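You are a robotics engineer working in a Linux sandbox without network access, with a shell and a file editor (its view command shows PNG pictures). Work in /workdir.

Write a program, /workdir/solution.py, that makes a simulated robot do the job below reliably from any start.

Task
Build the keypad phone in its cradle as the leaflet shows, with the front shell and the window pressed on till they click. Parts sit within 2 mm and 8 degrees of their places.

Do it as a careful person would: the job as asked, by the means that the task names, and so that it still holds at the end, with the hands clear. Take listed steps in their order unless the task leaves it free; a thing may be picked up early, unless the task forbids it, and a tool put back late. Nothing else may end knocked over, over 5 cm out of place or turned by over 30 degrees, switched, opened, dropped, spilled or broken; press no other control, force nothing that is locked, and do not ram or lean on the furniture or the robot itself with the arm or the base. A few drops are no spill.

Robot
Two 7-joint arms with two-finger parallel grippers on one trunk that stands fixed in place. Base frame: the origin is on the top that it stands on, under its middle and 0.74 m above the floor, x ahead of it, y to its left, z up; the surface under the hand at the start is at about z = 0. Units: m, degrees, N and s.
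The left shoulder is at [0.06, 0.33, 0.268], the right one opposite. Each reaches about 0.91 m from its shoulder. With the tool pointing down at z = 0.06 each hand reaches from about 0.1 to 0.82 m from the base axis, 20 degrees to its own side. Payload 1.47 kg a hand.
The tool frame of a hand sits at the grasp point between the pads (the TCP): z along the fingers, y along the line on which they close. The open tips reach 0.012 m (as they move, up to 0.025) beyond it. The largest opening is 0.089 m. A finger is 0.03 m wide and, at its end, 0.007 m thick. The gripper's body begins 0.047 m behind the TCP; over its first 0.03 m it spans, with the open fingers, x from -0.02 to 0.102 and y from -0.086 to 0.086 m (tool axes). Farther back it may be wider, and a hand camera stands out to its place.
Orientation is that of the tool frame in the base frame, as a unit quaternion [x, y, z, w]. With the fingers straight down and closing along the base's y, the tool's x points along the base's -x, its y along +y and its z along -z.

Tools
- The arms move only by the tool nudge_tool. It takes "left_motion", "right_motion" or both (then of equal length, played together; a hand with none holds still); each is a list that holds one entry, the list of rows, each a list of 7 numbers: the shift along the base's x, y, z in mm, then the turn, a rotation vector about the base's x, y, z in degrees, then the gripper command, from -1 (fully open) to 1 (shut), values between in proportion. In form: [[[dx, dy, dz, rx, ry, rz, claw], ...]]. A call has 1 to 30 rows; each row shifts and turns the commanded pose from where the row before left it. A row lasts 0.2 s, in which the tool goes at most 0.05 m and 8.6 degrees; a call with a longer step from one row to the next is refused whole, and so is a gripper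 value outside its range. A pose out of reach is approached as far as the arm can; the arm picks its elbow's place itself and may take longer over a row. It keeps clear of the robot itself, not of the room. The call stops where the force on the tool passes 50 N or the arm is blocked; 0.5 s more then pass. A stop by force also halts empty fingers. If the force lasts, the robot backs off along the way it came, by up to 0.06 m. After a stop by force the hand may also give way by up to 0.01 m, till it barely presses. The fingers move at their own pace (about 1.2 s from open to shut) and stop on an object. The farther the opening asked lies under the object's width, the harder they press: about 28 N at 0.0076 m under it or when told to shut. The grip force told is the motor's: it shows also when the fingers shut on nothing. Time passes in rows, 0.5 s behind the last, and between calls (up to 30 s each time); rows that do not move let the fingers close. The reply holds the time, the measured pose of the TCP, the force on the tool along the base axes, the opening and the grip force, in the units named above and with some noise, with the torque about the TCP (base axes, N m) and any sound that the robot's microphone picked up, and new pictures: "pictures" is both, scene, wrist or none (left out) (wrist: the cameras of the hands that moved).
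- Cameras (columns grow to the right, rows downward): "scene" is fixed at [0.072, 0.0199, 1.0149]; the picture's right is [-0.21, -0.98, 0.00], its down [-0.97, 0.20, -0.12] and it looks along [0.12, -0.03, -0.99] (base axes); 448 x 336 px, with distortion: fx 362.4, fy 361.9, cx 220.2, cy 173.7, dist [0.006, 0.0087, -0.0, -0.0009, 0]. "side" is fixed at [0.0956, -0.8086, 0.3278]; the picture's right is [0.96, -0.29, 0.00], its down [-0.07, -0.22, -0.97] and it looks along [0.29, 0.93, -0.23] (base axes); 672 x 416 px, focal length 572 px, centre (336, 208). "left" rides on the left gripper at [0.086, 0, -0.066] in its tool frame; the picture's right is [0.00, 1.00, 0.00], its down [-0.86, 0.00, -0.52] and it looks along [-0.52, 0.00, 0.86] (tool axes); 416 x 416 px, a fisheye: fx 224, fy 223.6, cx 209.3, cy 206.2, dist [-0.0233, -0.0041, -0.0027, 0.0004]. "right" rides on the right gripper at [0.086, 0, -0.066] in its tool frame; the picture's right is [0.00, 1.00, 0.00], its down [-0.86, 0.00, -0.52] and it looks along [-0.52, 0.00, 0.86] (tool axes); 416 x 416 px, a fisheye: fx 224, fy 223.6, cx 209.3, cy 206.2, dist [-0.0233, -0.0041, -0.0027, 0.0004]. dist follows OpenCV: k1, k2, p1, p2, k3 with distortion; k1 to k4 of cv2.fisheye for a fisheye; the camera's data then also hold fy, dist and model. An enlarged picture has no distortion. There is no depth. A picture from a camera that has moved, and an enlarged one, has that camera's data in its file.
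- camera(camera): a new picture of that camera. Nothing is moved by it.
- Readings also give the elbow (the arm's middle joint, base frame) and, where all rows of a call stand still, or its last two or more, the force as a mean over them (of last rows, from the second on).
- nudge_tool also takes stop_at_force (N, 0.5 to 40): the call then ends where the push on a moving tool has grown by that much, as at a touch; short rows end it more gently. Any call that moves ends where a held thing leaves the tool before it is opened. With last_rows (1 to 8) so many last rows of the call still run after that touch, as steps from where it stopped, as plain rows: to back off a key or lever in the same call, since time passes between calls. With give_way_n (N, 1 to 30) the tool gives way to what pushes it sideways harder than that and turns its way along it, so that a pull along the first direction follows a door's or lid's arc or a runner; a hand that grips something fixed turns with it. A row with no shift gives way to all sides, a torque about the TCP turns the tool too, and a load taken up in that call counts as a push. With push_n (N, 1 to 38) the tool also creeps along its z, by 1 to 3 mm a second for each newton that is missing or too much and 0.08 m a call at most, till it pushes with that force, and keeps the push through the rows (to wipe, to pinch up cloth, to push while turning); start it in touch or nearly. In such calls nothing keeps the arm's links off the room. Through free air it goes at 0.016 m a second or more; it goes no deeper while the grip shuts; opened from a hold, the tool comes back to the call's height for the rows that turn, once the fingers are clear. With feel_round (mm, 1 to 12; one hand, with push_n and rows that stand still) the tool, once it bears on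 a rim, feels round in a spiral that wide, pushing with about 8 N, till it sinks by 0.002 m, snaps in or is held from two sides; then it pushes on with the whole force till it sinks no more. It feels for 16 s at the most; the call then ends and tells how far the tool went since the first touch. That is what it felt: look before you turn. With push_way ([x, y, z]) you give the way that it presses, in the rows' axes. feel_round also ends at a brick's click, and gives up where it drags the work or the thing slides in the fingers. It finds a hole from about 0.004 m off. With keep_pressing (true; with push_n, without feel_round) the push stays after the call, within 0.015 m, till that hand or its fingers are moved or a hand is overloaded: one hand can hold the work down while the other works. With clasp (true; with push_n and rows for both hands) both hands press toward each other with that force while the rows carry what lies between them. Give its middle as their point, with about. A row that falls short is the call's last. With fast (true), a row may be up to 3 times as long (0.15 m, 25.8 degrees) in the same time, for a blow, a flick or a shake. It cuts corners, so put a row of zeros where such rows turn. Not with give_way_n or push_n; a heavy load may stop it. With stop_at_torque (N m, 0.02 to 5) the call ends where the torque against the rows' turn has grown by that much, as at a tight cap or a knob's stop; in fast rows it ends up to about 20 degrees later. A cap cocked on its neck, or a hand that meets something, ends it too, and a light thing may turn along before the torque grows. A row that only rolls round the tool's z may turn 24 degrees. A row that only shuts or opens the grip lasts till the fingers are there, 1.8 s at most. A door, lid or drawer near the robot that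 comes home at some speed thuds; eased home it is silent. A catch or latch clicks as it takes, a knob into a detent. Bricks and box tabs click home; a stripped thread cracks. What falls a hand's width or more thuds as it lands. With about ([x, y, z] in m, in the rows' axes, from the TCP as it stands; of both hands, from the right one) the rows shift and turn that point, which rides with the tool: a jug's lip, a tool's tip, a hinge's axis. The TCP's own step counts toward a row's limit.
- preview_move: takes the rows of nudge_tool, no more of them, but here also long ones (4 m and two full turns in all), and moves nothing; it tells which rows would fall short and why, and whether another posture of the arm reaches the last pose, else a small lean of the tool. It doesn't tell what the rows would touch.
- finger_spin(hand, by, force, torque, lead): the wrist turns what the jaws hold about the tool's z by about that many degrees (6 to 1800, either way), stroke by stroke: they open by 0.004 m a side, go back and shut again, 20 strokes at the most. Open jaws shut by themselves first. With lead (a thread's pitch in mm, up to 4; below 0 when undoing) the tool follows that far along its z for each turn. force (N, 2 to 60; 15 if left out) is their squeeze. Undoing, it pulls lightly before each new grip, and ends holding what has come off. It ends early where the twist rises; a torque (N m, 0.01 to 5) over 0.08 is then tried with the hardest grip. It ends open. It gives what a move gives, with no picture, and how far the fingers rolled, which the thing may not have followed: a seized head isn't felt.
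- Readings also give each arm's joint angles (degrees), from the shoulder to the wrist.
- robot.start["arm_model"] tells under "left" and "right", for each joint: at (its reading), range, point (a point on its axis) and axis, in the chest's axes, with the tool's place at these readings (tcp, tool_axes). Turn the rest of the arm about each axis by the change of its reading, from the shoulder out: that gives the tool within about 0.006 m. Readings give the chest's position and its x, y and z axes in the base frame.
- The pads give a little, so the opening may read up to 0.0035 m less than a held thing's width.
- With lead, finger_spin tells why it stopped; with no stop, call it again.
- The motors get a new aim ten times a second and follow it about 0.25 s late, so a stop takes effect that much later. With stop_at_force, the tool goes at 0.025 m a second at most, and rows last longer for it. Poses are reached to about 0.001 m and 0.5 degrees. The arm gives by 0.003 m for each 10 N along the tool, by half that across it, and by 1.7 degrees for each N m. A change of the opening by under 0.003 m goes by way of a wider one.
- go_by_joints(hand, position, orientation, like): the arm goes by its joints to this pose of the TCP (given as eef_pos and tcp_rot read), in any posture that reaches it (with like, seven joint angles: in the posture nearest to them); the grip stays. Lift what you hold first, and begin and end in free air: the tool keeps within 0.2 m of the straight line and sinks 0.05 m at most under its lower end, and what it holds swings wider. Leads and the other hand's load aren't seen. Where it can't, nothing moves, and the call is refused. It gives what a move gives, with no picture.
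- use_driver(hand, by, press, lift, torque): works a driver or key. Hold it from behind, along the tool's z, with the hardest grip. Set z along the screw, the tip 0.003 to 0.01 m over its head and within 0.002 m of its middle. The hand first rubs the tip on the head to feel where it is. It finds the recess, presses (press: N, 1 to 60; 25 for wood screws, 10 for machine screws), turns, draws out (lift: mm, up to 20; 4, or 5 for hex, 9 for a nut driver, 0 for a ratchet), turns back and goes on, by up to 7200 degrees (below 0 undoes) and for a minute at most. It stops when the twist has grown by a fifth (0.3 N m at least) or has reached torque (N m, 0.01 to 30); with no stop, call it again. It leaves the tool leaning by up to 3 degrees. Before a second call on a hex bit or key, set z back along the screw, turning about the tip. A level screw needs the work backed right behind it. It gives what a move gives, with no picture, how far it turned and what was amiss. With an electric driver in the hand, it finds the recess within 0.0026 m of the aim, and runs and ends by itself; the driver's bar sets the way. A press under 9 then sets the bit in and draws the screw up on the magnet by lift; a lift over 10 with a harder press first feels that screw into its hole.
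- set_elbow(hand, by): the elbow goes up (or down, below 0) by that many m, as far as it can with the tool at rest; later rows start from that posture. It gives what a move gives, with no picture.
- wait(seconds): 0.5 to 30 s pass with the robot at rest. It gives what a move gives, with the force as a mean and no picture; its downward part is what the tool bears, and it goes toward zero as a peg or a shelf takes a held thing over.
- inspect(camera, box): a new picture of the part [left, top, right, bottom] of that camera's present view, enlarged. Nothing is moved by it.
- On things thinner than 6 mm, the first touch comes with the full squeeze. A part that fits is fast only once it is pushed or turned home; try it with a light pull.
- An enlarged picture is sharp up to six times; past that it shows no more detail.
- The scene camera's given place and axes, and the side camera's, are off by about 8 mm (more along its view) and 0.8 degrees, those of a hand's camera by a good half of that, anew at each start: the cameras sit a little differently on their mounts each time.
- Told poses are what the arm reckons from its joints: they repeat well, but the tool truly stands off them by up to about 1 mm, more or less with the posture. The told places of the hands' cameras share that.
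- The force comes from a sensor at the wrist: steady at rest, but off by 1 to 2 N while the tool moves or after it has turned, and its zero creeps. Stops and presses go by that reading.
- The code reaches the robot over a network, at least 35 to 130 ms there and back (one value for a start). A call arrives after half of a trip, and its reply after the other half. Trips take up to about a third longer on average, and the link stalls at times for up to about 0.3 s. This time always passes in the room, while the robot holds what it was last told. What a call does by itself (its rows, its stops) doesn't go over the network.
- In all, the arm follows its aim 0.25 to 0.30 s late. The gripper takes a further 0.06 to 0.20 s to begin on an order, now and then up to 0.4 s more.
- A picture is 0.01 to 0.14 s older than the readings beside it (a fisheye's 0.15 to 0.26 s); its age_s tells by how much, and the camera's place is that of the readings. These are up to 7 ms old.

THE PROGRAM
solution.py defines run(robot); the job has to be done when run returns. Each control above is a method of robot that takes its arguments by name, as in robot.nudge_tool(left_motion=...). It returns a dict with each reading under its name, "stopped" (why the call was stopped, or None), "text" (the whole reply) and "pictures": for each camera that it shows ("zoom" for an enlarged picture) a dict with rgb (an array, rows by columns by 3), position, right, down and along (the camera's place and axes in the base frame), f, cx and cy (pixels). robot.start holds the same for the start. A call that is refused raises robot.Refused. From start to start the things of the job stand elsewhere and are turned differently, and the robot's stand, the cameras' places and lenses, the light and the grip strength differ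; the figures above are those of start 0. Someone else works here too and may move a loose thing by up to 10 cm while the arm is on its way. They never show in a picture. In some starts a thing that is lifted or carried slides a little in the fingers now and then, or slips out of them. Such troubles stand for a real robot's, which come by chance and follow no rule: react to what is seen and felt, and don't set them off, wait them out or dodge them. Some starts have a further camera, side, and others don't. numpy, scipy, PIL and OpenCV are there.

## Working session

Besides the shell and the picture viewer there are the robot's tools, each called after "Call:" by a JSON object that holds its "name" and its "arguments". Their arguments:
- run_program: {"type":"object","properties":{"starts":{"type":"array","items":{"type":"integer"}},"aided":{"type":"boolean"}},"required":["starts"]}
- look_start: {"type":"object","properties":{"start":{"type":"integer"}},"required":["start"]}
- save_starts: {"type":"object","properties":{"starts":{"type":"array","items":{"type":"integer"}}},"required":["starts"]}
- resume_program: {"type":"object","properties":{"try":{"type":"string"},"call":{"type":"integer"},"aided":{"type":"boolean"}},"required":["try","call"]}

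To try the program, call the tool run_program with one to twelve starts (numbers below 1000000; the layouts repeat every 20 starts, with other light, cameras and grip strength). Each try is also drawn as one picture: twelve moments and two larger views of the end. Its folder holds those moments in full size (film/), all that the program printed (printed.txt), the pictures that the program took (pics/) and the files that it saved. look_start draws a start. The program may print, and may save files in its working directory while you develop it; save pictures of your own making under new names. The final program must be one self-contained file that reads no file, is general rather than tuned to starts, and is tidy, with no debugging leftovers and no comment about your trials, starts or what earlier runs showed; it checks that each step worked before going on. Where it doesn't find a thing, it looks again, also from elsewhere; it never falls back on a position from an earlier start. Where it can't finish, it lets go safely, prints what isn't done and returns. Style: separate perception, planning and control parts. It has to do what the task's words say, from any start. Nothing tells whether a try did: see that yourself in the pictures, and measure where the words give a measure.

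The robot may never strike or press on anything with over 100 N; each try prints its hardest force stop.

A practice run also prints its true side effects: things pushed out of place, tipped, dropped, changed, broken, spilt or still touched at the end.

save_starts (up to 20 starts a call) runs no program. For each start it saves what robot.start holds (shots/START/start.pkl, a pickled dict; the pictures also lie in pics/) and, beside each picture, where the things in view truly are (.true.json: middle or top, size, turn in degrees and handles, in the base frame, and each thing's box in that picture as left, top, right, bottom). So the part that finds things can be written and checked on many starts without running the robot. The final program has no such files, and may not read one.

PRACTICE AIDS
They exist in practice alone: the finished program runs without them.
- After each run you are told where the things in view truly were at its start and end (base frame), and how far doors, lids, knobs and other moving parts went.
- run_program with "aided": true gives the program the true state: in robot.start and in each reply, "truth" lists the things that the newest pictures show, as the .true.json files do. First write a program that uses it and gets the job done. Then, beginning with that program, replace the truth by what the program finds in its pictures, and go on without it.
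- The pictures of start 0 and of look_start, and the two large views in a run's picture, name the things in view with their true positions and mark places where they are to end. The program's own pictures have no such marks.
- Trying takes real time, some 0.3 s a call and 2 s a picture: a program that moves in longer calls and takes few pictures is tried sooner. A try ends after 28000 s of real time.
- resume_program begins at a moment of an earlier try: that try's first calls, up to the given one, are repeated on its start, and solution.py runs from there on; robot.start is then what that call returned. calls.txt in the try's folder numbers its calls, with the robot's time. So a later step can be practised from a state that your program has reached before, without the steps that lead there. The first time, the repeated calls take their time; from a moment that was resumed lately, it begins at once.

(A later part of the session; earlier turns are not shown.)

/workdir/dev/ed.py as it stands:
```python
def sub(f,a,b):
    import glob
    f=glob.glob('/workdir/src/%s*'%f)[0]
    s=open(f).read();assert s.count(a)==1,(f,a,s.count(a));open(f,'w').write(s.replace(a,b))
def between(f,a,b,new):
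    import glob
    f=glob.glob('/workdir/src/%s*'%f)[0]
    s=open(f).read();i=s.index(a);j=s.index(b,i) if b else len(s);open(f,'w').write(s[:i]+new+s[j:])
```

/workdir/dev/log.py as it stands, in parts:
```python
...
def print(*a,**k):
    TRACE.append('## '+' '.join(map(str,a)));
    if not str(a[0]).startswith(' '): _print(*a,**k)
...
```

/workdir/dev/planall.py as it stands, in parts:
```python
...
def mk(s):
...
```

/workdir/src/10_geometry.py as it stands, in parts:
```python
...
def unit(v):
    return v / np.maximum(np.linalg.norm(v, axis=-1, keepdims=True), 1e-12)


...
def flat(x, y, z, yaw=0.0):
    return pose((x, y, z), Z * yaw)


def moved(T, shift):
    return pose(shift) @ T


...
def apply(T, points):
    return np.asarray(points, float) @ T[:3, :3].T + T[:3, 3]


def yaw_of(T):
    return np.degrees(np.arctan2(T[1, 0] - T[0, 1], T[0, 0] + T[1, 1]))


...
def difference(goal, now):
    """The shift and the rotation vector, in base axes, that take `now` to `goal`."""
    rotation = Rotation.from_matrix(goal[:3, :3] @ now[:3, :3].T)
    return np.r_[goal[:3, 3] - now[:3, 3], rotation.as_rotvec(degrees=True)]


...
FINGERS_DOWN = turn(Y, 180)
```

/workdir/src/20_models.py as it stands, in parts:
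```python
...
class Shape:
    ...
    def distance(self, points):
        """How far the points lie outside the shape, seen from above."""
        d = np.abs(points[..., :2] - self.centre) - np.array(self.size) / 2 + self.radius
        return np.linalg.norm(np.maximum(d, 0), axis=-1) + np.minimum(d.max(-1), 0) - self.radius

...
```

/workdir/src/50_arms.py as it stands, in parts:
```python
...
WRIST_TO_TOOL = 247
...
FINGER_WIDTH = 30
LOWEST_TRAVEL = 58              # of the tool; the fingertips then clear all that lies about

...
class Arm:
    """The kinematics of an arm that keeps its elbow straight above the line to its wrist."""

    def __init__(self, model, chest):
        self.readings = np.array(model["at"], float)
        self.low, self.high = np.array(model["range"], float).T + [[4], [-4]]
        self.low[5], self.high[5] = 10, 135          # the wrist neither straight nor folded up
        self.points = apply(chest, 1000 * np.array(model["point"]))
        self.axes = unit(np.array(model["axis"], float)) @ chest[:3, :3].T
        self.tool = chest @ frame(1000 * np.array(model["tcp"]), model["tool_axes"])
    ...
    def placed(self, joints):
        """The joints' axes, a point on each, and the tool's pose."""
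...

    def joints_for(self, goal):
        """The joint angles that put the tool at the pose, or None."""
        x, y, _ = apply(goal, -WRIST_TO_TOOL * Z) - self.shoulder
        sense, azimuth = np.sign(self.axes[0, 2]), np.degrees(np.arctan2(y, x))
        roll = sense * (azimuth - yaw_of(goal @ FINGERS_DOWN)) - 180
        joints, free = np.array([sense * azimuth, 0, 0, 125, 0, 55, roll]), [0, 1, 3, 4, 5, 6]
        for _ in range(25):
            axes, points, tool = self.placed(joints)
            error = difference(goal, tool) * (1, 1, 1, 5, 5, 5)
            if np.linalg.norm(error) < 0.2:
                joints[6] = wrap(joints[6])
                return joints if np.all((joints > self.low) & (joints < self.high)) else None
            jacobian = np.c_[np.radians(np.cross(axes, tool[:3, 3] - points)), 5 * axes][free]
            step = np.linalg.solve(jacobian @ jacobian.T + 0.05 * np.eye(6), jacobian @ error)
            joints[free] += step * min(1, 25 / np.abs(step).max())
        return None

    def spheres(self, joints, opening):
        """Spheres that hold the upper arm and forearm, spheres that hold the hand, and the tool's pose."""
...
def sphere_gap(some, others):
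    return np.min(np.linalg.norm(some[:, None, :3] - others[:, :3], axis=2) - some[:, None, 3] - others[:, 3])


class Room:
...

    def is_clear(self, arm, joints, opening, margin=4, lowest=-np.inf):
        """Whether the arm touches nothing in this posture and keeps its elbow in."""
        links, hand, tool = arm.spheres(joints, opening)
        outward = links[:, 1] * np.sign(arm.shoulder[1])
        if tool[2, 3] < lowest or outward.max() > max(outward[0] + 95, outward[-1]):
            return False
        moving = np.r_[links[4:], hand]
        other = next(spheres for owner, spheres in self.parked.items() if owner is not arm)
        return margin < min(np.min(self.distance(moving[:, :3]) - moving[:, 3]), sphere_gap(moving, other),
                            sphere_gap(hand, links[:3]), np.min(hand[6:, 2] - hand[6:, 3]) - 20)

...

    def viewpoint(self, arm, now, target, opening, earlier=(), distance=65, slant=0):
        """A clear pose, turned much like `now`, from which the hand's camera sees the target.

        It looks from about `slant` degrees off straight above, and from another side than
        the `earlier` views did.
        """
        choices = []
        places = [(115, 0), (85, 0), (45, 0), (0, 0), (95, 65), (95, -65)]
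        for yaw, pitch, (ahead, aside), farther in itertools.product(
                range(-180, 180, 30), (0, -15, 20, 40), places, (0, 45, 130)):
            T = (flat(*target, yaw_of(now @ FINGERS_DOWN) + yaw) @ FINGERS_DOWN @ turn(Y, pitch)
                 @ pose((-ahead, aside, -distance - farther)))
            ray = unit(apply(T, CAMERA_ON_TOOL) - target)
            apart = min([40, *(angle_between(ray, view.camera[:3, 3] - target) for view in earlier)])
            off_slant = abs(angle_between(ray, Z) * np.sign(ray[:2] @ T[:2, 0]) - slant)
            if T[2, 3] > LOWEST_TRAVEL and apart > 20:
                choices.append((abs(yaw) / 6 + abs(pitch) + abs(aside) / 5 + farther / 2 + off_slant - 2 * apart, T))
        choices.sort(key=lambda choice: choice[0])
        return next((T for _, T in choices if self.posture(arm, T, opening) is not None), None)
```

View /workdir/v/a.png

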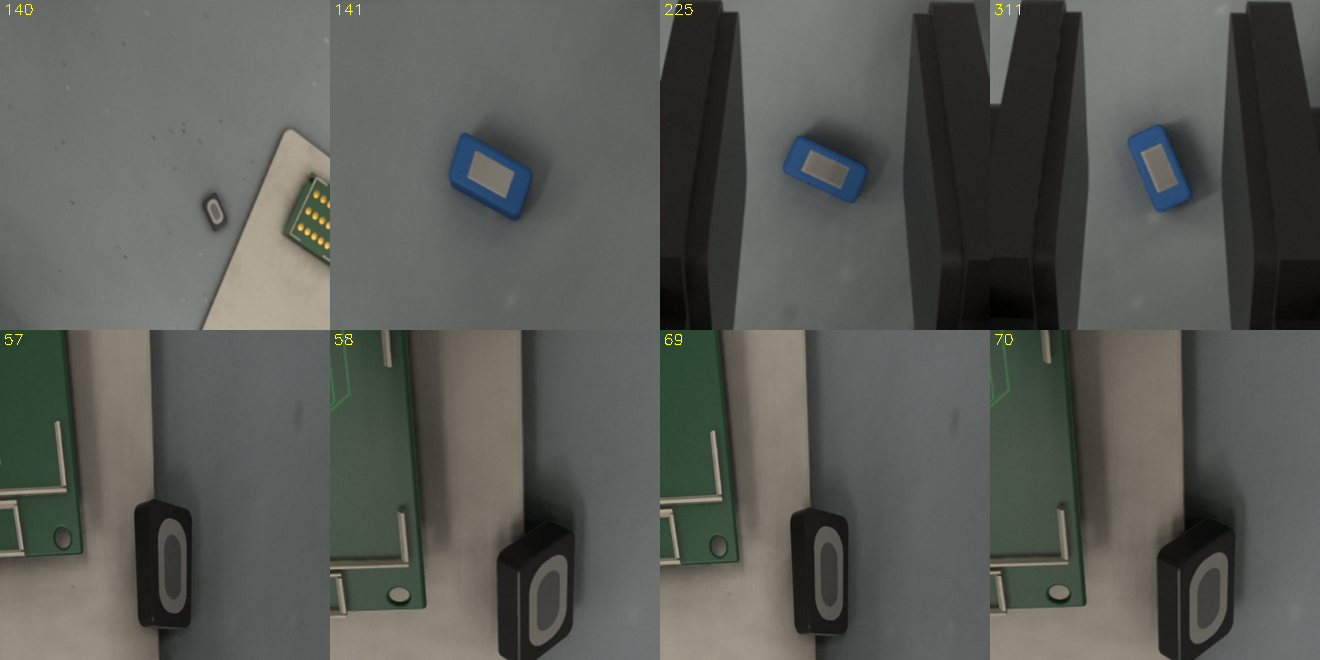

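View /workdir/runs/018_start36/film.png

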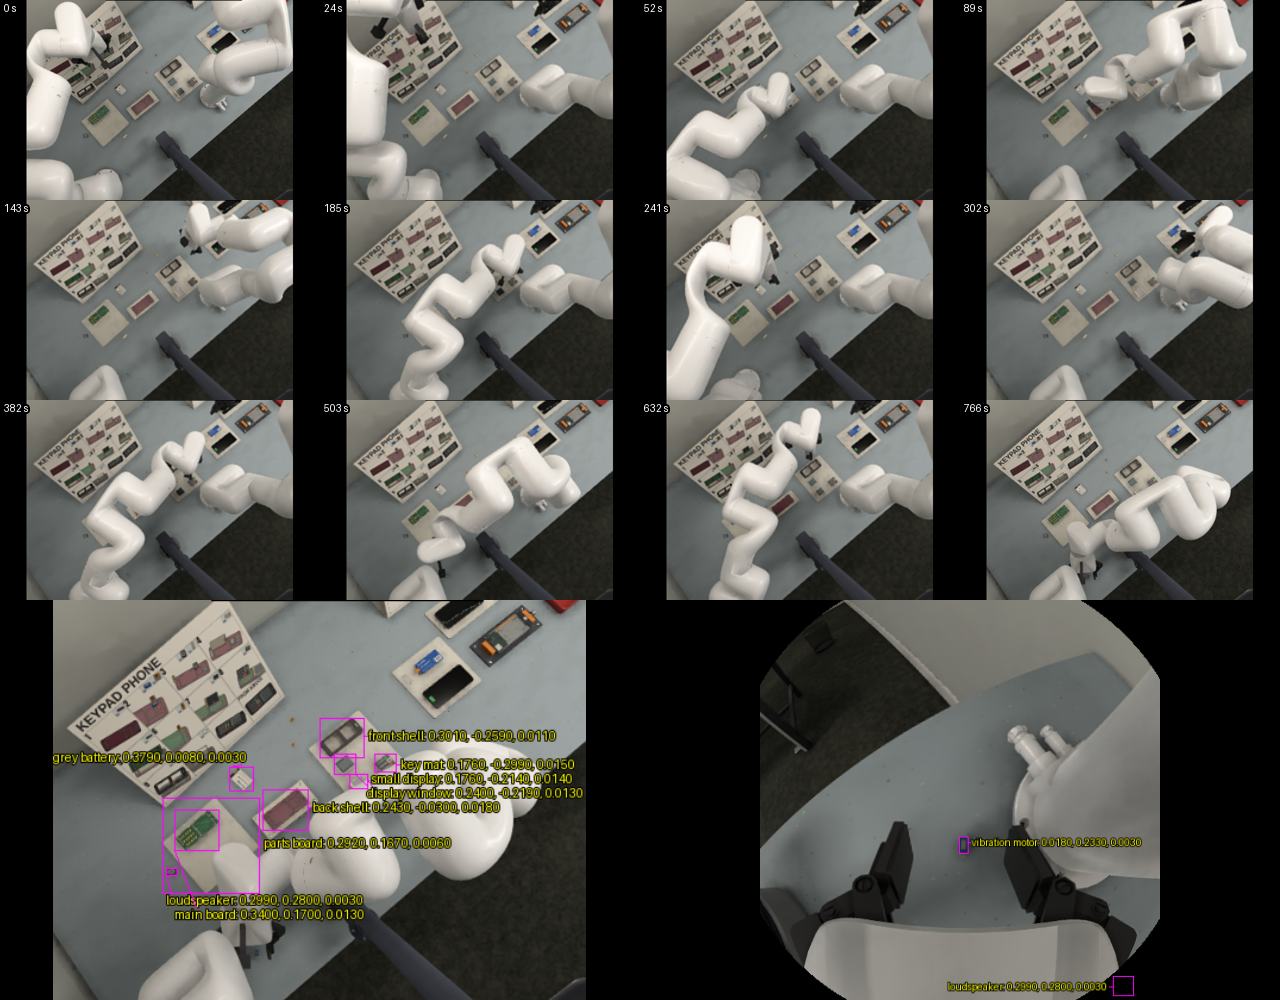

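```bash
cd /workdir && cat src/00_head.py src/10_geometry.py src/20_models.py src/30_edges.py src/35_search.py
```

```text
"""Builds the keypad phone in its cradle, in the order of the leaflet."""

import contextlib
import copy
import functools
import itertools
from dataclasses import dataclass

import cv2
import numpy as np
from scipy.spatial.transform import Rotation
# --------------------------------------------------------------------------------------
# Geometry. Lengths are in mm, angles in degrees, poses are 4 x 4 matrices.
# --------------------------------------------------------------------------------------

X, Y, Z = np.eye(3)


def unit(v):
    return v / np.maximum(np.linalg.norm(v, axis=-1, keepdims=True), 1e-12)


def angle_between(a, b):
    return np.degrees(np.arccos(np.clip(unit(a) @ unit(b), -1, 1)))


def wrap(angle, period=360.0):
    return (angle + period / 2) % period - period / 2


def pose(position=(0, 0, 0), rotvec=(0, 0, 0)):
    T = np.eye(4)
    T[:3, :3] = cv2.Rodrigues(np.radians(np.asarray(rotvec, float)))[0]
    T[:3, 3] = position
    return T


def frame(position, axes):
    return pose(position, Rotation.from_matrix(np.transpose(axes)).as_rotvec(degrees=True))


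def turn(axis, angle):
    return pose(rotvec=axis * angle)


def flat(x, y, z, yaw=0.0):
    return pose((x, y, z), Z * yaw)


def moved(T, shift):
    return pose(shift) @ T


def inverse(T):
    return np.linalg.inv(T)


def apply(T, points):
    return np.asarray(points, float) @ T[:3, :3].T + T[:3, 3]


def yaw_of(T):
    return np.degrees(np.arctan2(T[1, 0] - T[0, 1], T[0, 0] + T[1, 1]))


def tilt_of(T):
    return angle_between(T[:3, 2], Z)


def difference(goal, now):
    """The shift and the rotation vector, in base axes, that take `now` to `goal`."""
    rotation = Rotation.from_matrix(goal[:3, :3] @ now[:3, :3].T)
    return np.r_[goal[:3, 3] - now[:3, 3], rotation.as_rotvec(degrees=True)]


def stepped(T, step):
    """The pose T after a shift and a turn about its own origin, both in base axes."""
    result = pose(rotvec=step[3:]) @ T
    result[:3, 3] = T[:3, 3] + step[:3]
    return result


def grid(centre, half, step):
    """Points of a square about the centre, indexed by their steps along x and y."""
    ticks = np.arange(-round(half / step), round(half / step) + 1) * step
    return np.stack(np.meshgrid(ticks, ticks, indexing="ij"), axis=-1) + np.asarray(centre)[:2]


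FINGERS_DOWN = turn(Y, 180)
# --------------------------------------------------------------------------------------
# What the things look like. Each is a set of rounded rectangles in its own frame, whose
# origin is the middle of its underside.
# --------------------------------------------------------------------------------------

# Colour contrasts by which the two sides of an edge differ.
LIGHT, RED, YELLOW, GREEN = unit(np.array([[1, 1, 1], [1, -1, 0], [1, 0, -1], [-1, 1, 0]]))
DARK, ANY = -LIGHT, np.zeros(3)


def red_and_green(image):
    """The image with its reds and greens made to stand out."""
    return image + 4 * (image @ RED)[..., None] * RED


def edge_ways(image):
    """How the image's edges run. This still tells a glossy thing when it mirrors a lamp."""
    along_x, along_y = np.gradient(image, axis=(0, 1))
    slopes = along_x + 1j * along_y
    ways = np.sum(slopes ** 2, axis=2) / (np.sum(np.abs(slopes) ** 2, axis=2) + 150)
    return np.dstack([ways.real, ways.imag, np.zeros_like(ways.real)])


@dataclass
class Shape:
    """A print, a body or an opening.

    `profile` lists (widening, height) for the rims that may form its outline in a picture,
    the top one first. `cue` is how its inside differs from its outside; with none, its
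    outline is not used. `keep` selects the stretches of the outline that exist.
    """
    centre: tuple
    size: tuple
    radius: float
    profile: list
    colour: tuple = None
    cue: np.ndarray = None
    opening: bool = False
    keep: object = None

    def distance(self, points):
        """How far the points lie outside the shape, seen from above."""
        d = np.abs(points[..., :2] - self.centre) - np.array(self.size) / 2 + self.radius
        return np.linalg.norm(np.maximum(d, 0), axis=-1) + np.minimum(d.max(-1), 0) - self.radius

    def outline(self, spacing):
        """Points along the outline and the outward normals there."""
        core = np.array(self.size) / 2 - self.radius
        points, normals = [], []
        for side in range(4):
            angle = side * np.pi / 2
            normal = np.round([np.cos(angle), np.sin(angle)])
            along = np.array([-normal[1], normal[0]])
            half = core[1 - side % 2] - (0.35 if self.radius < 0.5 else 0)
            count = int(np.ceil(2 * half / spacing))
            for k in range(count):
                points.append(normal * (core + self.radius) + along * half * ((2 * k + 1) / count - 1))
                normals.append(normal)
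            count = int(np.ceil(self.radius * np.pi / 2 / spacing)) if self.radius >= 1.4 else 0
            for arc in angle + (np.arange(count) + 0.5) / max(count, 1) * np.pi / 2:
                normals.append(np.array([np.cos(arc), np.sin(arc)]))
                points.append((normal + along) * core + normals[-1] * self.radius)
        points, normals = np.array(points) + self.centre, np.array(normals)
        kept = self.keep(*points.T) if self.keep else slice(None)
        return points[kept], normals[kept]


class Model:
    """A thing's size and looks, with its edges and colours laid out as sample points.

    `solids` is what fingers coming from above can meet of it, where that is not just a box.
    `features` makes of an image what the thing is best told by.
    """

    def __init__(self, name, size, shapes, symmetry=360, solids=(), features=np.asarray):
        self.name, self.size, self.shapes, self.symmetry = name, np.array(size, float), shapes, symmetry
        self.features = features
        self.radius = np.hypot(*self.size[:2]) / 2
        self.top = Z * self.size[2]
        self.corners = np.array(list(itertools.product((-0.5, 0.5), (-0.5, 0.5), (0, 1)))) * self.size
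        self.solids = solids or [Shape((0, 0), size[:2], 1, at(size[2]))]

        rims, normals, cues = [], [], []
        for shape in (s for s in shapes if s.cue is not None):
            points, outward = shape.outline(max(0.5, np.sqrt(self.radius) / 5))
            profile = (shape.profile * 2)[:2]
            rims.append(np.stack([np.c_[points + outward * wider, np.full(len(points), z)]
                                  for wider, z in profile], axis=1))
            sign = -1 if shape.opening else 1
            normals.append(np.c_[sign * outward, np.zeros(len(points))])
            cues.append(np.tile(sign * shape.cue, (len(points), 1)))
        self.rims, self.normals, self.cues = map(np.concatenate, (rims, normals, cues))

        spots = grid((0, 0), self.radius, self.radius / 20).reshape(-1, 2)
        spots = spots[shapes[0].distance(spots) < 0]
        self.spots, self.tints = np.c_[spots, np.full(len(spots), size[2])], self.paint(spots, self.radius / 20)

    def paint(self, points, blur):
        """The thing's colours at these points of its top."""
        colours = np.zeros((*points.shape[:-1], 3)) + self.shapes[0].colour
        for shape in (s for s in self.shapes if s.colour):
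            cover = np.clip(0.5 - shape.distance(points) / blur, 0, 1)[..., None]
            colours += cover * (shape.colour - colours)
        return colours


def at(*heights):
    """The profile of a shape with upright sides."""
    return [(0, z) for z in heights]
# --------------------------------------------------------------------------------------
# Perception: pictures, and fitting a model's edges to them
# --------------------------------------------------------------------------------------

class View:
    """A picture without distortion of what lies within `radius` of `target`, and the camera's pose."""

    def __init__(self, picture, camera, target, radius):
        self.rgb = cv2.GaussianBlur(picture["rgb"].astype(np.float32), (0, 0), 0.7)
        self.focal = picture["f"]
        self.centre = np.array([picture["cx"], picture["cy"]])
        self.camera, self.target, self.radius = camera, target, radius
        self.visible = np.pad(np.ones(np.array(self.rgb.shape[:2]) - 6, np.uint8), 3)

    def hide(self, corners):
        """Leaves out of the picture what lies behind the convex body with these corners."""
        cv2.fillConvexPoly(self.visible, cv2.convexHull(self.project(corners).astype(np.int32)), 0)

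    def project(self, points):
        local = (points - self.camera[:3, 3]) @ self.camera[:3, :3]
        return local[..., :2] / np.maximum(local[..., 2:], 1.0) * self.focal + self.centre

    def contains(self, pixels):
        index = np.clip(pixels + 0.5, 0, np.array(self.visible.shape[::-1]) - 1).astype(int)
        return self.visible[index[..., 1], index[..., 0]] > 0

    def colours(self, pixels):
        """The colours at a two-dimensional array of pixels."""
        return cv2.remap(self.rgb, pixels.astype(np.float32), None, cv2.INTER_LINEAR,
                         borderMode=cv2.BORDER_REPLICATE)

    def pixel_size(self, point):
        return max((point - self.camera[:3, 3]) @ self.camera[:3, 2], 1.0) / self.focal


def fisheye_box(lens, points):
    """The box of a hand camera's picture whose enlargement shows the points, given in the camera's frame."""
    slopes = points[:, :2] / points[:, 2:]
    half = max(np.ptp(slopes, axis=0).max() / 2, 0.16)
    corners = (slopes.min(axis=0) + slopes.max(axis=0)) / 2 + half * np.array([(-1, -1), (-1, 1), (1, -1), (1, 1)])
    angle = np.arctan(np.linalg.norm(corners, axis=1, keepdims=True))
    bent = angle * np.polyval([*lens["dist"][::-1], 1], angle ** 2)
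    pixels = unit(corners) * bent * lens["f"] + (lens["cx"], lens["cy"])
    box = np.clip(np.sort(pixels, axis=0)[1:3], [[0], [50]], len(lens["rgb"]) - np.array([[50], [0]]))
    return box.round().astype(int).ravel().tolist()


class Edges:
    """Where a picture shows the edges of a model, within `reach` of where a pose puts them."""

    def __init__(self, view, model, T, reach):
        rims = view.project(apply(T, model.rims))
        top = model.rims[:, 0]
        along = unit(view.project(apply(T, top + 0.1 * np.cross(Z, model.normals))) - rims[:, 0])
        outward = view.project(apply(T, top + 0.1 * model.normals)) - rims[:, 0]
        normals = along[:, ::-1] * [1, -1]
        normals *= np.sign(np.sum(normals * outward, axis=1))[:, None]
        index = np.arange(len(rims))
        outermost = np.argmax(np.sum(rims * normals[:, None], axis=2), axis=1)
        pixels = rims[index, outermost]

        self.scale = view.pixel_size(T[:3, 3])
        span = max(reach / self.scale, 2.0)
        offsets = np.arange(-np.ceil(span) - 2, np.ceil(span) + 2.1, 0.5)
        profile = view.colours(pixels[:, None] + offsets[:, None] * normals[:, None])
        slope, offsets = profile[:, :-4] - profile[:, 4:], offsets[2:-2]
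        contrast = np.where(model.cues.any(axis=1)[:, None],
                            np.einsum("nsc,nc->ns", slope, model.cues), np.linalg.norm(slope, axis=2))
        before, here, after = contrast[:, :-2], contrast[:, 1:-1], contrast[:, 2:]
        offsets = offsets[1:-1]
        peaks = here * ((here >= before) & (here > after))
        best = index, np.argmax(peaks * np.exp(-(offsets / span) ** 2), axis=1)
        bend = np.minimum(before[best] - 2 * here[best] + after[best], -1e-6)
        offset = offsets[best[1]] + 0.25 * (before[best] - after[best]) / bend

        self.in_view = view.contains(pixels)
        self.found = found = self.in_view & (peaks[best] > 4)
        self.view, self.points, self.normals = view, model.rims[index, outermost][found], normals[found]
        self.pixels = (pixels + offset[:, None] * normals)[found]
        self.weights = np.minimum(peaks[best][found] / 20, 1.0)

    def misses(self, T):
        """How far, in pixels, each edge at the pose T lies from where it was found."""
        return np.sum((self.view.project(apply(T, self.points)) - self.pixels) * self.normals, axis=1)


def robust_solve(misses, start, spread, weights, tolerance):
    """The parameters that make `misses` small, ignoring misses well above `tolerance`.

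    Each parameter is expected within its `spread` of zero; one with no spread is fixed.
    """
    x, free = np.array(start, float), np.flatnonzero(spread)
    stiffness = 1 / np.asarray(spread, float)[free] ** 2
    for _ in range(5):
        miss = misses(x)
        jacobian = np.array([misses(x + 0.01 * np.eye(len(x))[k]) - miss for k in free]) / 0.01
        weighted = jacobian * weights / (1 + (miss / tolerance) ** 2) ** 2
        x[free] -= np.linalg.solve(weighted @ jacobian.T + np.diag(stiffness),
                                   weighted @ miss + stiffness * x[free])
    return x


def narrowing(reach):
    """Ever shorter search distances, down to a quarter of a millimetre."""
    return np.geomspace(reach, 0.25, 3 + int(np.log2(max(reach, 0.25) / 0.25)))


def tolerances(edges, reach):
    return np.concatenate([np.full(len(e.weights), max(1.0, 1.2 * reach / e.scale)) for e in edges])


SLIDING = (20, 20, 0, 0, 0, 20)
LEVEL = (20, 20, 20, 0, 0, 20)
FREE = (20, 20, 20, 20, 20, 20)


def fit(views, model, guess, spread=SLIDING, reach=1.5):
    """The pose near `guess` at which the model's edges lie on those in the pictures.

    `spread` tells how far it may shift along and turn about its own axes.
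    """
    def varied(x):
        return guess @ pose(model.top + x[:3], x[3:]) @ pose(-model.top)

    x = np.zeros(6)
    for distance in narrowing(reach):
        edges = [Edges(view, model, varied(x), distance) for view in views]
        x = robust_solve(lambda p: np.concatenate([e.misses(varied(p)) for e in edges]), x, spread,
                         np.concatenate([e.weights for e in edges]), tolerances(edges, distance))
    return varied(x)


def edge_support(views, model, T):
    """The share of the model's edges that the pictures show where the pose T puts them."""
    edges = [Edges(view, model, T, 0.6) for view in views]
    hits = sum(np.sum(np.abs(e.misses(T)) < max(0.8, 0.2 / e.scale)) for e in edges)
    return hits / max(sum(e.in_view.sum() for e in edges), 0.3 * len(model.rims))


def best_fit(views, model, guesses, spread=SLIDING, reach=1.5):
    """The best of the fits from several guesses, and its edge support."""
    fits = [fit(views, model, guess, spread, reach) for guess in guesses]
    return max(((T, edge_support(views, model, T)) for T in fits), key=lambda result: result[1])
# --------------------------------------------------------------------------------------
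# Perception: finding things by their colours, and measuring where they are
# --------------------------------------------------------------------------------------

def from_above(view, points, height):
    """What the picture shows at a grid of places on a level plane, and where it shows anything."""
    pixels = view.project(np.dstack([points, np.full(points.shape[:2], height)]))
    return view.colours(pixels), view.contains(pixels)


@functools.cache
def templates(model, step):
    """(yaw, pattern, mask) for each way in which the model may be turned."""
    outline = model.shapes[0]
    places = grid((0, 0), np.hypot(*outline.size) / 2, step)
    result = []
    for yaw in np.arange(0, model.symmetry, 12 if model.radius < 15 else 6):
        points = places @ turn(Z, yaw)[:2, :2]
        mask = outline.distance(points) < 0
        colours = model.features(model.paint(points, 2 * step))
        result.append((yaw, np.float32((colours - colours[mask].mean()) * mask[..., None]), np.float32(mask)))
    return result


def search(view, model, centre, half, count=1):
    """The level poses within `half` of the centre that look most like the model, as (likeness, pose)."""
    step = max(0.45 if half < 30 else 0.75, model.radius / 24)
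    patterns = templates(model, step)
    border = len(patterns[0][2]) // 2
    points = grid(centre, half + border * step, step)
    image, seen = from_above(view, points, centre[2] + model.size[2])
    image = np.float32(model.features(image))
    image[~seen] = image.mean()
    total, squares = image.sum(axis=2), np.square(image).sum(axis=2)
    scores = []
    for _, pattern, mask in patterns:
        variance = (cv2.matchTemplate(squares, mask, cv2.TM_CCORR)
                    - cv2.matchTemplate(total, mask, cv2.TM_CCORR) ** 2 / (3 * mask.sum()))
        contrast = np.linalg.norm(pattern)
        scores.append(cv2.matchTemplate(image, pattern / contrast, cv2.TM_CCORR)
                      / np.sqrt(np.maximum(variance, (0.55 * contrast) ** 2)))
    turns, points = np.argmax(scores, axis=0), points[border:-border, border:-border]
    return [(score, flat(*points[peak], centre[2], patterns[turns[peak]][0]))
            for score, peak in peaks_of(np.max(scores, axis=0), points, model.radius, count)]


def peaks_of(scores, points, apart, count):
    """The highest scores on a grid of points, some way apart from each other, with their indices."""
    for _ in range(count):
        peak = np.unravel_index(np.argmax(scores), scores.shape)
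        yield scores[peak], peak
        scores = np.where(np.linalg.norm(points - points[peak], axis=2) < apart, -1, scores)


def sightings(view, model):
    """Poses at which the view may show the model, as (score from 0 to 1, pose)."""
    found = []
    for score, rough in search(view, model, view.target, view.radius - 5, 4):
        if score > 0.3:
            T = fit([view], model, rough, (20, 20, 4, 0, 0, 20), 1 + model.radius / 15)
            level = flat(*T[:2, 3], np.clip(T[2, 3], 0, 12), yaw_of(T)) if model.radius > 15 else rough
            found.append(((score + edge_support([view], model, T)) / 2, level))
    return found


def specks(view):
    """Places where anything small stands out from plain ground, scored like doubtful sightings."""
    points = grid(view.target, view.radius + 10, 1.0)
    image, seen = from_above(view, points, view.target[2])
    image = cv2.GaussianBlur(image, (0, 0), 1.5)
    steps = [np.round(16 * turn(Z, yaw)[0, :2]).astype(int) for yaw in range(0, 360, 30)]
    differences = np.sort([np.linalg.norm(image - np.roll(image, step, (0, 1)), axis=2) for step in steps], axis=0)
    contrast = cv2.blur(differences[1], (3, 3)) * cv2.erode(np.uint8(seen), np.ones((33, 33)), borderValue=0)
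    return [(0.52 + score / 1000, flat(*points[peak], view.target[2]))
            for score, peak in peaks_of(contrast, points, 16, 8) if score > 20]


def two_toned(view):
    """The view with all that has the table's hue made plain, and all else made cream."""
    hue = view.rgb / (view.rgb.sum(axis=2, keepdims=True) + 1)
    warmth = hue @ YELLOW
    table = np.median(hue[warmth <= np.percentile(warmth, 40)], axis=0)
    result = copy.copy(view)
    result.rgb = np.float32(np.where(np.linalg.norm(hue - table, axis=2, keepdims=True) < 0.018, TABLE, CREAM))
    return result


def likeness(view, model, T):
    """How well, from -1 to 1, the picture's colours agree with those of the model at the pose T."""
    pixels = view.project(apply(T, model.spots))
    seen = view.contains(pixels)
    if seen.mean() < 0.3:
        return 0.0
    return np.corrcoef(view.colours(pixels[None])[0, seen].ravel(), model.tints[seen].ravel())[0, 1]


def at_height(view, model, T, height):
    """The pose at the given height that looks like the pose T in the view."""
    ray = view.camera[:3, 3] - apply(T, model.top)
    return moved(T, ray / ray[2] * (height - T[2, 3]))


def measure(views, model, level_pose):
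    """The full pose of a thing that looks like `level_pose` in the first view, and its edge support."""
    def guess(height, yaw, lean=0 * Z):
        return at_height(views[0], model, level_pose, height) @ turn(Z, yaw) @ pose(model.top, lean) @ pose(-model.top)

    def looks(T):
        return np.mean([likeness(view, model, T) for view in views])

    def refined(guesses, spread):
        T = fit(views, model, best_fit(views, model, guesses, spread, 1.2 + model.radius / 25)[0], FREE, 1)
        return T, np.mean([best_fit([view], model, [T], (0.2, 0.2, 0, 0, 0, 0), 0.4)[1] for view in views])

    yaws = range(0, model.symmetry, 180)
    level = refined([guess(height, yaw) for height in range(0, 30, 3) for yaw in yaws], LEVEL)
    if level[1] > 0.85:
        return level
    guesses = [max((guess(height, yaw, axis * tilt) for height in range(28)), key=looks)
               for yaw in yaws for axis in (X, Y, -X, -Y) for tilt in (7, 15, 30, 45)]
    leaning = refined(sorted(guesses, key=looks)[-5:], FREE)
    return leaning if leaning[1] > level[1] + 0.05 else level


def leaflet_in(view, shell):
    """The pose of the middle of the leaflet's lower edge, with x up its slope and z out of its face."""
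    width = LEAFLET_SIZE[1]
    edge = np.array([(0, y, 0) for y in np.linspace(-0.48, 0.48, 24) * width]
                    + [(x, side * width / 2, 0) for side in (-1, 1) for x in np.linspace(10, 130, 8)])
    inward = np.repeat([X, Y, -Y], (24, 8, 8), axis=0)
    paper = unit(np.subtract(CREAM, TABLE)) + 2 * YELLOW
    feet = grid(shell[:2, 3] + (240, 0), 260, 4).reshape(-1, 2)
    feet = np.c_[feet, np.zeros(len(feet))][np.abs(feet[:, 0] - shell[0, 3] - 240) < 130]
    found = []
    for yaw in np.arange(-15, 15.1, 1.5):
        slope = turn(Z, yaw) @ turn(Y, -LEAFLET_SLOPE)
        inside, outside = (view.project(feet[:, None] + apply(slope, edge + by * inward)) for by in (3, -4))
        contrast = np.clip((view.colours(inside) - view.colours(outside)) @ paper, 0, 70)
        scores = np.mean(contrast * view.contains(inside) * view.contains(outside), axis=1)
        found.append((scores.max(), moved(slope, feet[np.argmax(scores)])))
    return max(found, key=lambda result: result[0])


def fit_shell(view, near):
    """The back shell's pose in one view of it, turned like the pose `near`."""
    T = flat(*search(view, BACK_SHELL, near[:3, 3], 25)[0][1][:3, 3], yaw_of(near))
    return fit([view], BACK_SHELL, fit([view], SHELL_OUTLINE, T, LEVEL, 5), LEVEL, 0.6)


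def calibrate(views, tools, mount, shell):
    """The camera's true place on the tool, and the back shell's pose, from views of it all round."""
    def varied(x):
        return stepped(mount, x[:6]), stepped(shell, x[6:])

    def aim_cameras(x):
        camera_on_tool, T = varied(x)
        for view, tool in zip(views, tools):
            view.camera = tool @ camera_on_tool
        return T

    def mark_misses(x):
        corners = apply(aim_cameras(x), BACK_SHELL.corners)
        return np.concatenate([view.project(corners) - mark for view, mark in zip(views, marks)]).ravel()

    def edge_misses(x):
        T = aim_cameras(x)
        return np.concatenate([e.misses(T) for e in edges])

    x, spread = np.zeros(12), (10, 10, 0, 1, 1, 1, 20, 20, 20, 0.2, 0.2, 10)
    for _ in range(3):
        T = aim_cameras(x)
        marks = [view.project(apply(fit_shell(view, T), BACK_SHELL.corners)) for view in views]
        for tolerance in (100, 20, 5):
            x = robust_solve(mark_misses, x, spread, 0.02, tolerance)
    for distance in narrowing(0.8):
        T = aim_cameras(x)
        edges = [Edges(view, BACK_SHELL, T, distance) for view in views]
        x = robust_solve(edge_misses, x, spread, np.concatenate([e.weights for e in edges]), tolerances(edges, distance))
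    return *varied(x), edge_support(views, BACK_SHELL, aim_cameras(x))
```

```bash
cd /workdir && cat > /tmp/e.py <<'E'
exec(open('/workdir/dev/ed.py').read())
sub('00','import itertools\n','import heapq\nimport itertools\n')
sub('50','''    """The kinematics of an arm that keeps its elbow straight above the line to its wrist."""''','''    """The kinematics of an arm."""''')
sub('50','''    def joints_for(self, goal):
        """The joint angles that put the tool at the pose, or None."""''','''    def joints_for(self, goal, swivel=0):
        """The joint angles that put the tool at the pose, or None. With no swivel the elbow points straight up."""''')
sub('50','np.array([sense * azimuth, 0, 0, 125, 0, 55, roll])','np.array([sense * azimuth - swivel, 0, swivel, 125, 0, 55, roll])')
between('50','''    def is_clear(self''','''    def viewpoint(self''','''    def clearance(self, arm, joints, opening, lowest=-np.inf):
        """How far the arm is from touching anything in this posture, if it keeps its elbow in and its tool up."""
        links, hand, tool = arm.spheres(joints, opening)
        outward = links[:, 1] * np.sign(arm.shoulder[1])
        if tool[2, 3] < lowest or outward.max() > max(outward[0] + 95, outward[-1]):
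            return -np.inf
        moving = np.r_[links[4:], hand]
        other = next(spheres for owner, spheres in self.parked.items() if owner is not arm)
        return min(np.min(self.distance(moving[:, :3]) - moving[:, 3]), sphere_gap(moving, other),
                   sphere_gap(hand, links[:3]), np.min(hand[6:, 2] - hand[6:, 3]) - 20)

    def posture(self, arm, goal, opening):
        """Joint angles at which the arm reaches the pose and touches nothing, or None."""
        if any(who is arm and np.all(np.abs(difference(T, goal)) < (12, 12, 12, 6, 6, 12)) for who, T in self.shunned):
            return None
        x, y, _ = apply(goal, -WRIST_TO_TOOL * Z)
        is_round_the_trunk = x < 120 and y * np.sign(arm.shoulder[1]) < -60
        for swivel in (SWIVEL, 0) if is_round_the_trunk else (0,):
            joints = arm.joints_for(goal, swivel)
            if joints is not None and self.clearance(arm, joints, opening) > 4:
                return joints
        return None

    def route(self, arm, joints, goal, opening, trail):
        """The lowest clear way to the goal, as (pose, joint angles) of each stop, or None.

        It may lead back along the trail of stops by which the arm came.
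        """
        start, last = arm.placed(joints)[2], self.posture(arm, goal, opening)
        if last is None:
            return None
        stops = [(start, joints), (goal, last), *trail]
        low, high = sorted((start[2, 3], goal[2, 3]))
        tight_start = np.clip(self.clearance(arm, joints, opening) - 2, -15, 0)

        def passable(a, b):
            first, second = stops[a][1], stops[b][1]
            way = np.linspace(first, second, 3 + int(np.max(np.abs(second - first) / (2, 2, 2, 2, 4, 4, 10))))
            return all(self.clearance(arm, between, opening, min(LOWEST_TRAVEL, low - 2)) > (a == 0) * tight_start
                       for between in way[1:-1])

        def effort(a, b):
            return np.linalg.norm(stops[a][1] - stops[b][1]) + 20 + 2 * max(stops[b][0][2, 3] - high, 0)

        if passable(0, 1):
            return [stops[1]]
        detours = self.detours(arm, start, arm.placed((joints + last) / 2)[2], goal)
        stops += [(T, between) for T in detours if (between := self.posture(arm, T, opening)) is not None]
        frontier, reached = [(0, 0, [0])], set()
        while frontier:
            _, spent, way = heapq.heappop(frontier)
            if way[-1] in reached or len(way) > 1 and not passable(*way[-2:]):
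                continue
            if way[-1] == 1:
                return [stops[k] for k in way[1:]]
            reached.add(way[-1])
            for k in set(range(len(stops))) - reached:
                further = spent + effort(way[-1], k)
                heapq.heappush(frontier, (further + (k != 1) * effort(k, 1), further, way + [k]))
        return None

    @staticmethod
    def detours(arm, start, halfway, goal):
        """Poses to go by: round the ends, halfway, and in the free middle of the table."""
        level = max((start[2, 3] + goal[2, 3]) / 2, LOWEST_TRAVEL + 15)
        for lift in (0, 30, 120, 260):
            yield moved(halfway, Z * (level + lift - halfway[2, 3]))
            for end in (start, goal):
                for way in (Z, -end[:3, 2], unit((290, 0, end[2, 3] + 20) - end[:3, 3])):
                    yield moved(end, way * (lift + 15))
                for y in (0, 0.6 * arm.shoulder[1]):
                    yield flat(290, y, level + lift, yaw_of(end @ FINGERS_DOWN)) @ FINGERS_DOWN

''')
sub('50','''LOWEST_TRAVEL = 58 ''','''SWIVEL = -30                    # of the upper arm, which takes the elbow forward on a reach across the trunk
LOWEST_TRAVEL = 58 ''')
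E
python3 /tmp/e.py; cat > /tmp/a.py <<'E'
import sys;sys.argv=['x']
exec(open('/workdir/dev/planall.py').read())
b=mk(16);B=b.bench
for h,y in zip(B.hands,(-1,1)):
  for p in ((24,170),(100,80),(60,130)):
    T=flat(p[0],p[1]*y,25,0)@FINGERS_DOWN
    for sw in (0,-30,30):
        q=h.arm.joints_for(T,sw)
        print(h.side,p,sw,q if q is None else (q.round(),h.arm.placed(q)[1][3].round(),round(B.room.clearance(h.arm,q,20))))
E
python3 /tmp/a.py
```

```text
left (24, 170) 0 (array([ 94.,  25.,   0., 121.,   0.,  34., -86.]), array([ 48., 161., 513.]), -8)
left (24, 170) -30 (array([ 124.,   28.,  -30.,  121.,   23.,   37., -102.]), array([-18., 166., 504.]), -54)
left (24, 170) 30 (array([ 64.,  28.,  30., 121., -23.,  37., -69.]), array([114., 157., 504.]), 9)
left (100, 80) 0 (array([ 84.,  12.,   0., 141.,   0.,  27., -96.]), array([ 71., 217., 543.]), 6)
left (100, 80) -30 (array([ 116.,   14.,  -30.,  141.,   15.,   28., -107.]), array([ 32., 214., 541.]), 6)
left (100, 80) 30 (array([ 53.,  14.,  30., 141., -15.,  28., -84.]), array([110., 221., 541.]), 6)
left (60, 130) 0 (array([ 90.,  19.,   0., 131.,   0.,  30., -90.]), array([ 60., 186., 528.]), 10)
left (60, 130) -30 (array([ 121.,   22.,  -30.,  130.,   21.,   32., -105.]), array([  5., 186., 523.]), -21)
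left (60, 130) 30 (array([ 59.,  22.,  30., 130., -20.,  32., -75.]), array([115., 186., 523.]), 26)
right (24, 170) 0 (array([ 94.,  25.,   0., 121.,   0.,  34., -86.]), array([  48., -161.,  512.]), -8)
right (24, 170) -30 (array([ 124.,   28.,  -30.,  121.,   23.,   37., -102.]), array([ -18., -167.,  504.]), -54)
right (24, 170) 30 (array([ 64.,  28.,  30., 121., -23.,  37., -69.]), array([ 114., -157.,  504.]), 9)
right (100, 80) 0 (array([ 84.,  12.,   0., 141.,   0.,  27., -96.]), array([  71., -217.,  543.]), 6)
right (100, 80) -30 (array([ 116.,   14.,  -30.,  141.,   15.,   28., -107.]), array([  32., -214.,  541.]), 6)
right (100, 80) 30 (array([ 53.,  14.,  30., 141., -15.,  28., -84.]), array([ 110., -222.,  541.]), 6)
right (60, 130) 0 (array([ 90.,  19.,   0., 131.,   0.,  30., -90.]), array([  60., -186.,  528.]), 10)
right (60, 130) -30 (array([ 121.,   22.,  -30.,  130.,   21.,   32., -105.]), array([   4., -187.,  523.]), -22)
right (60, 130) 30 (array([ 59.,  22.,  30., 130., -20.,  32., -75.]), array([ 115., -187.,  523.]), 26)
```

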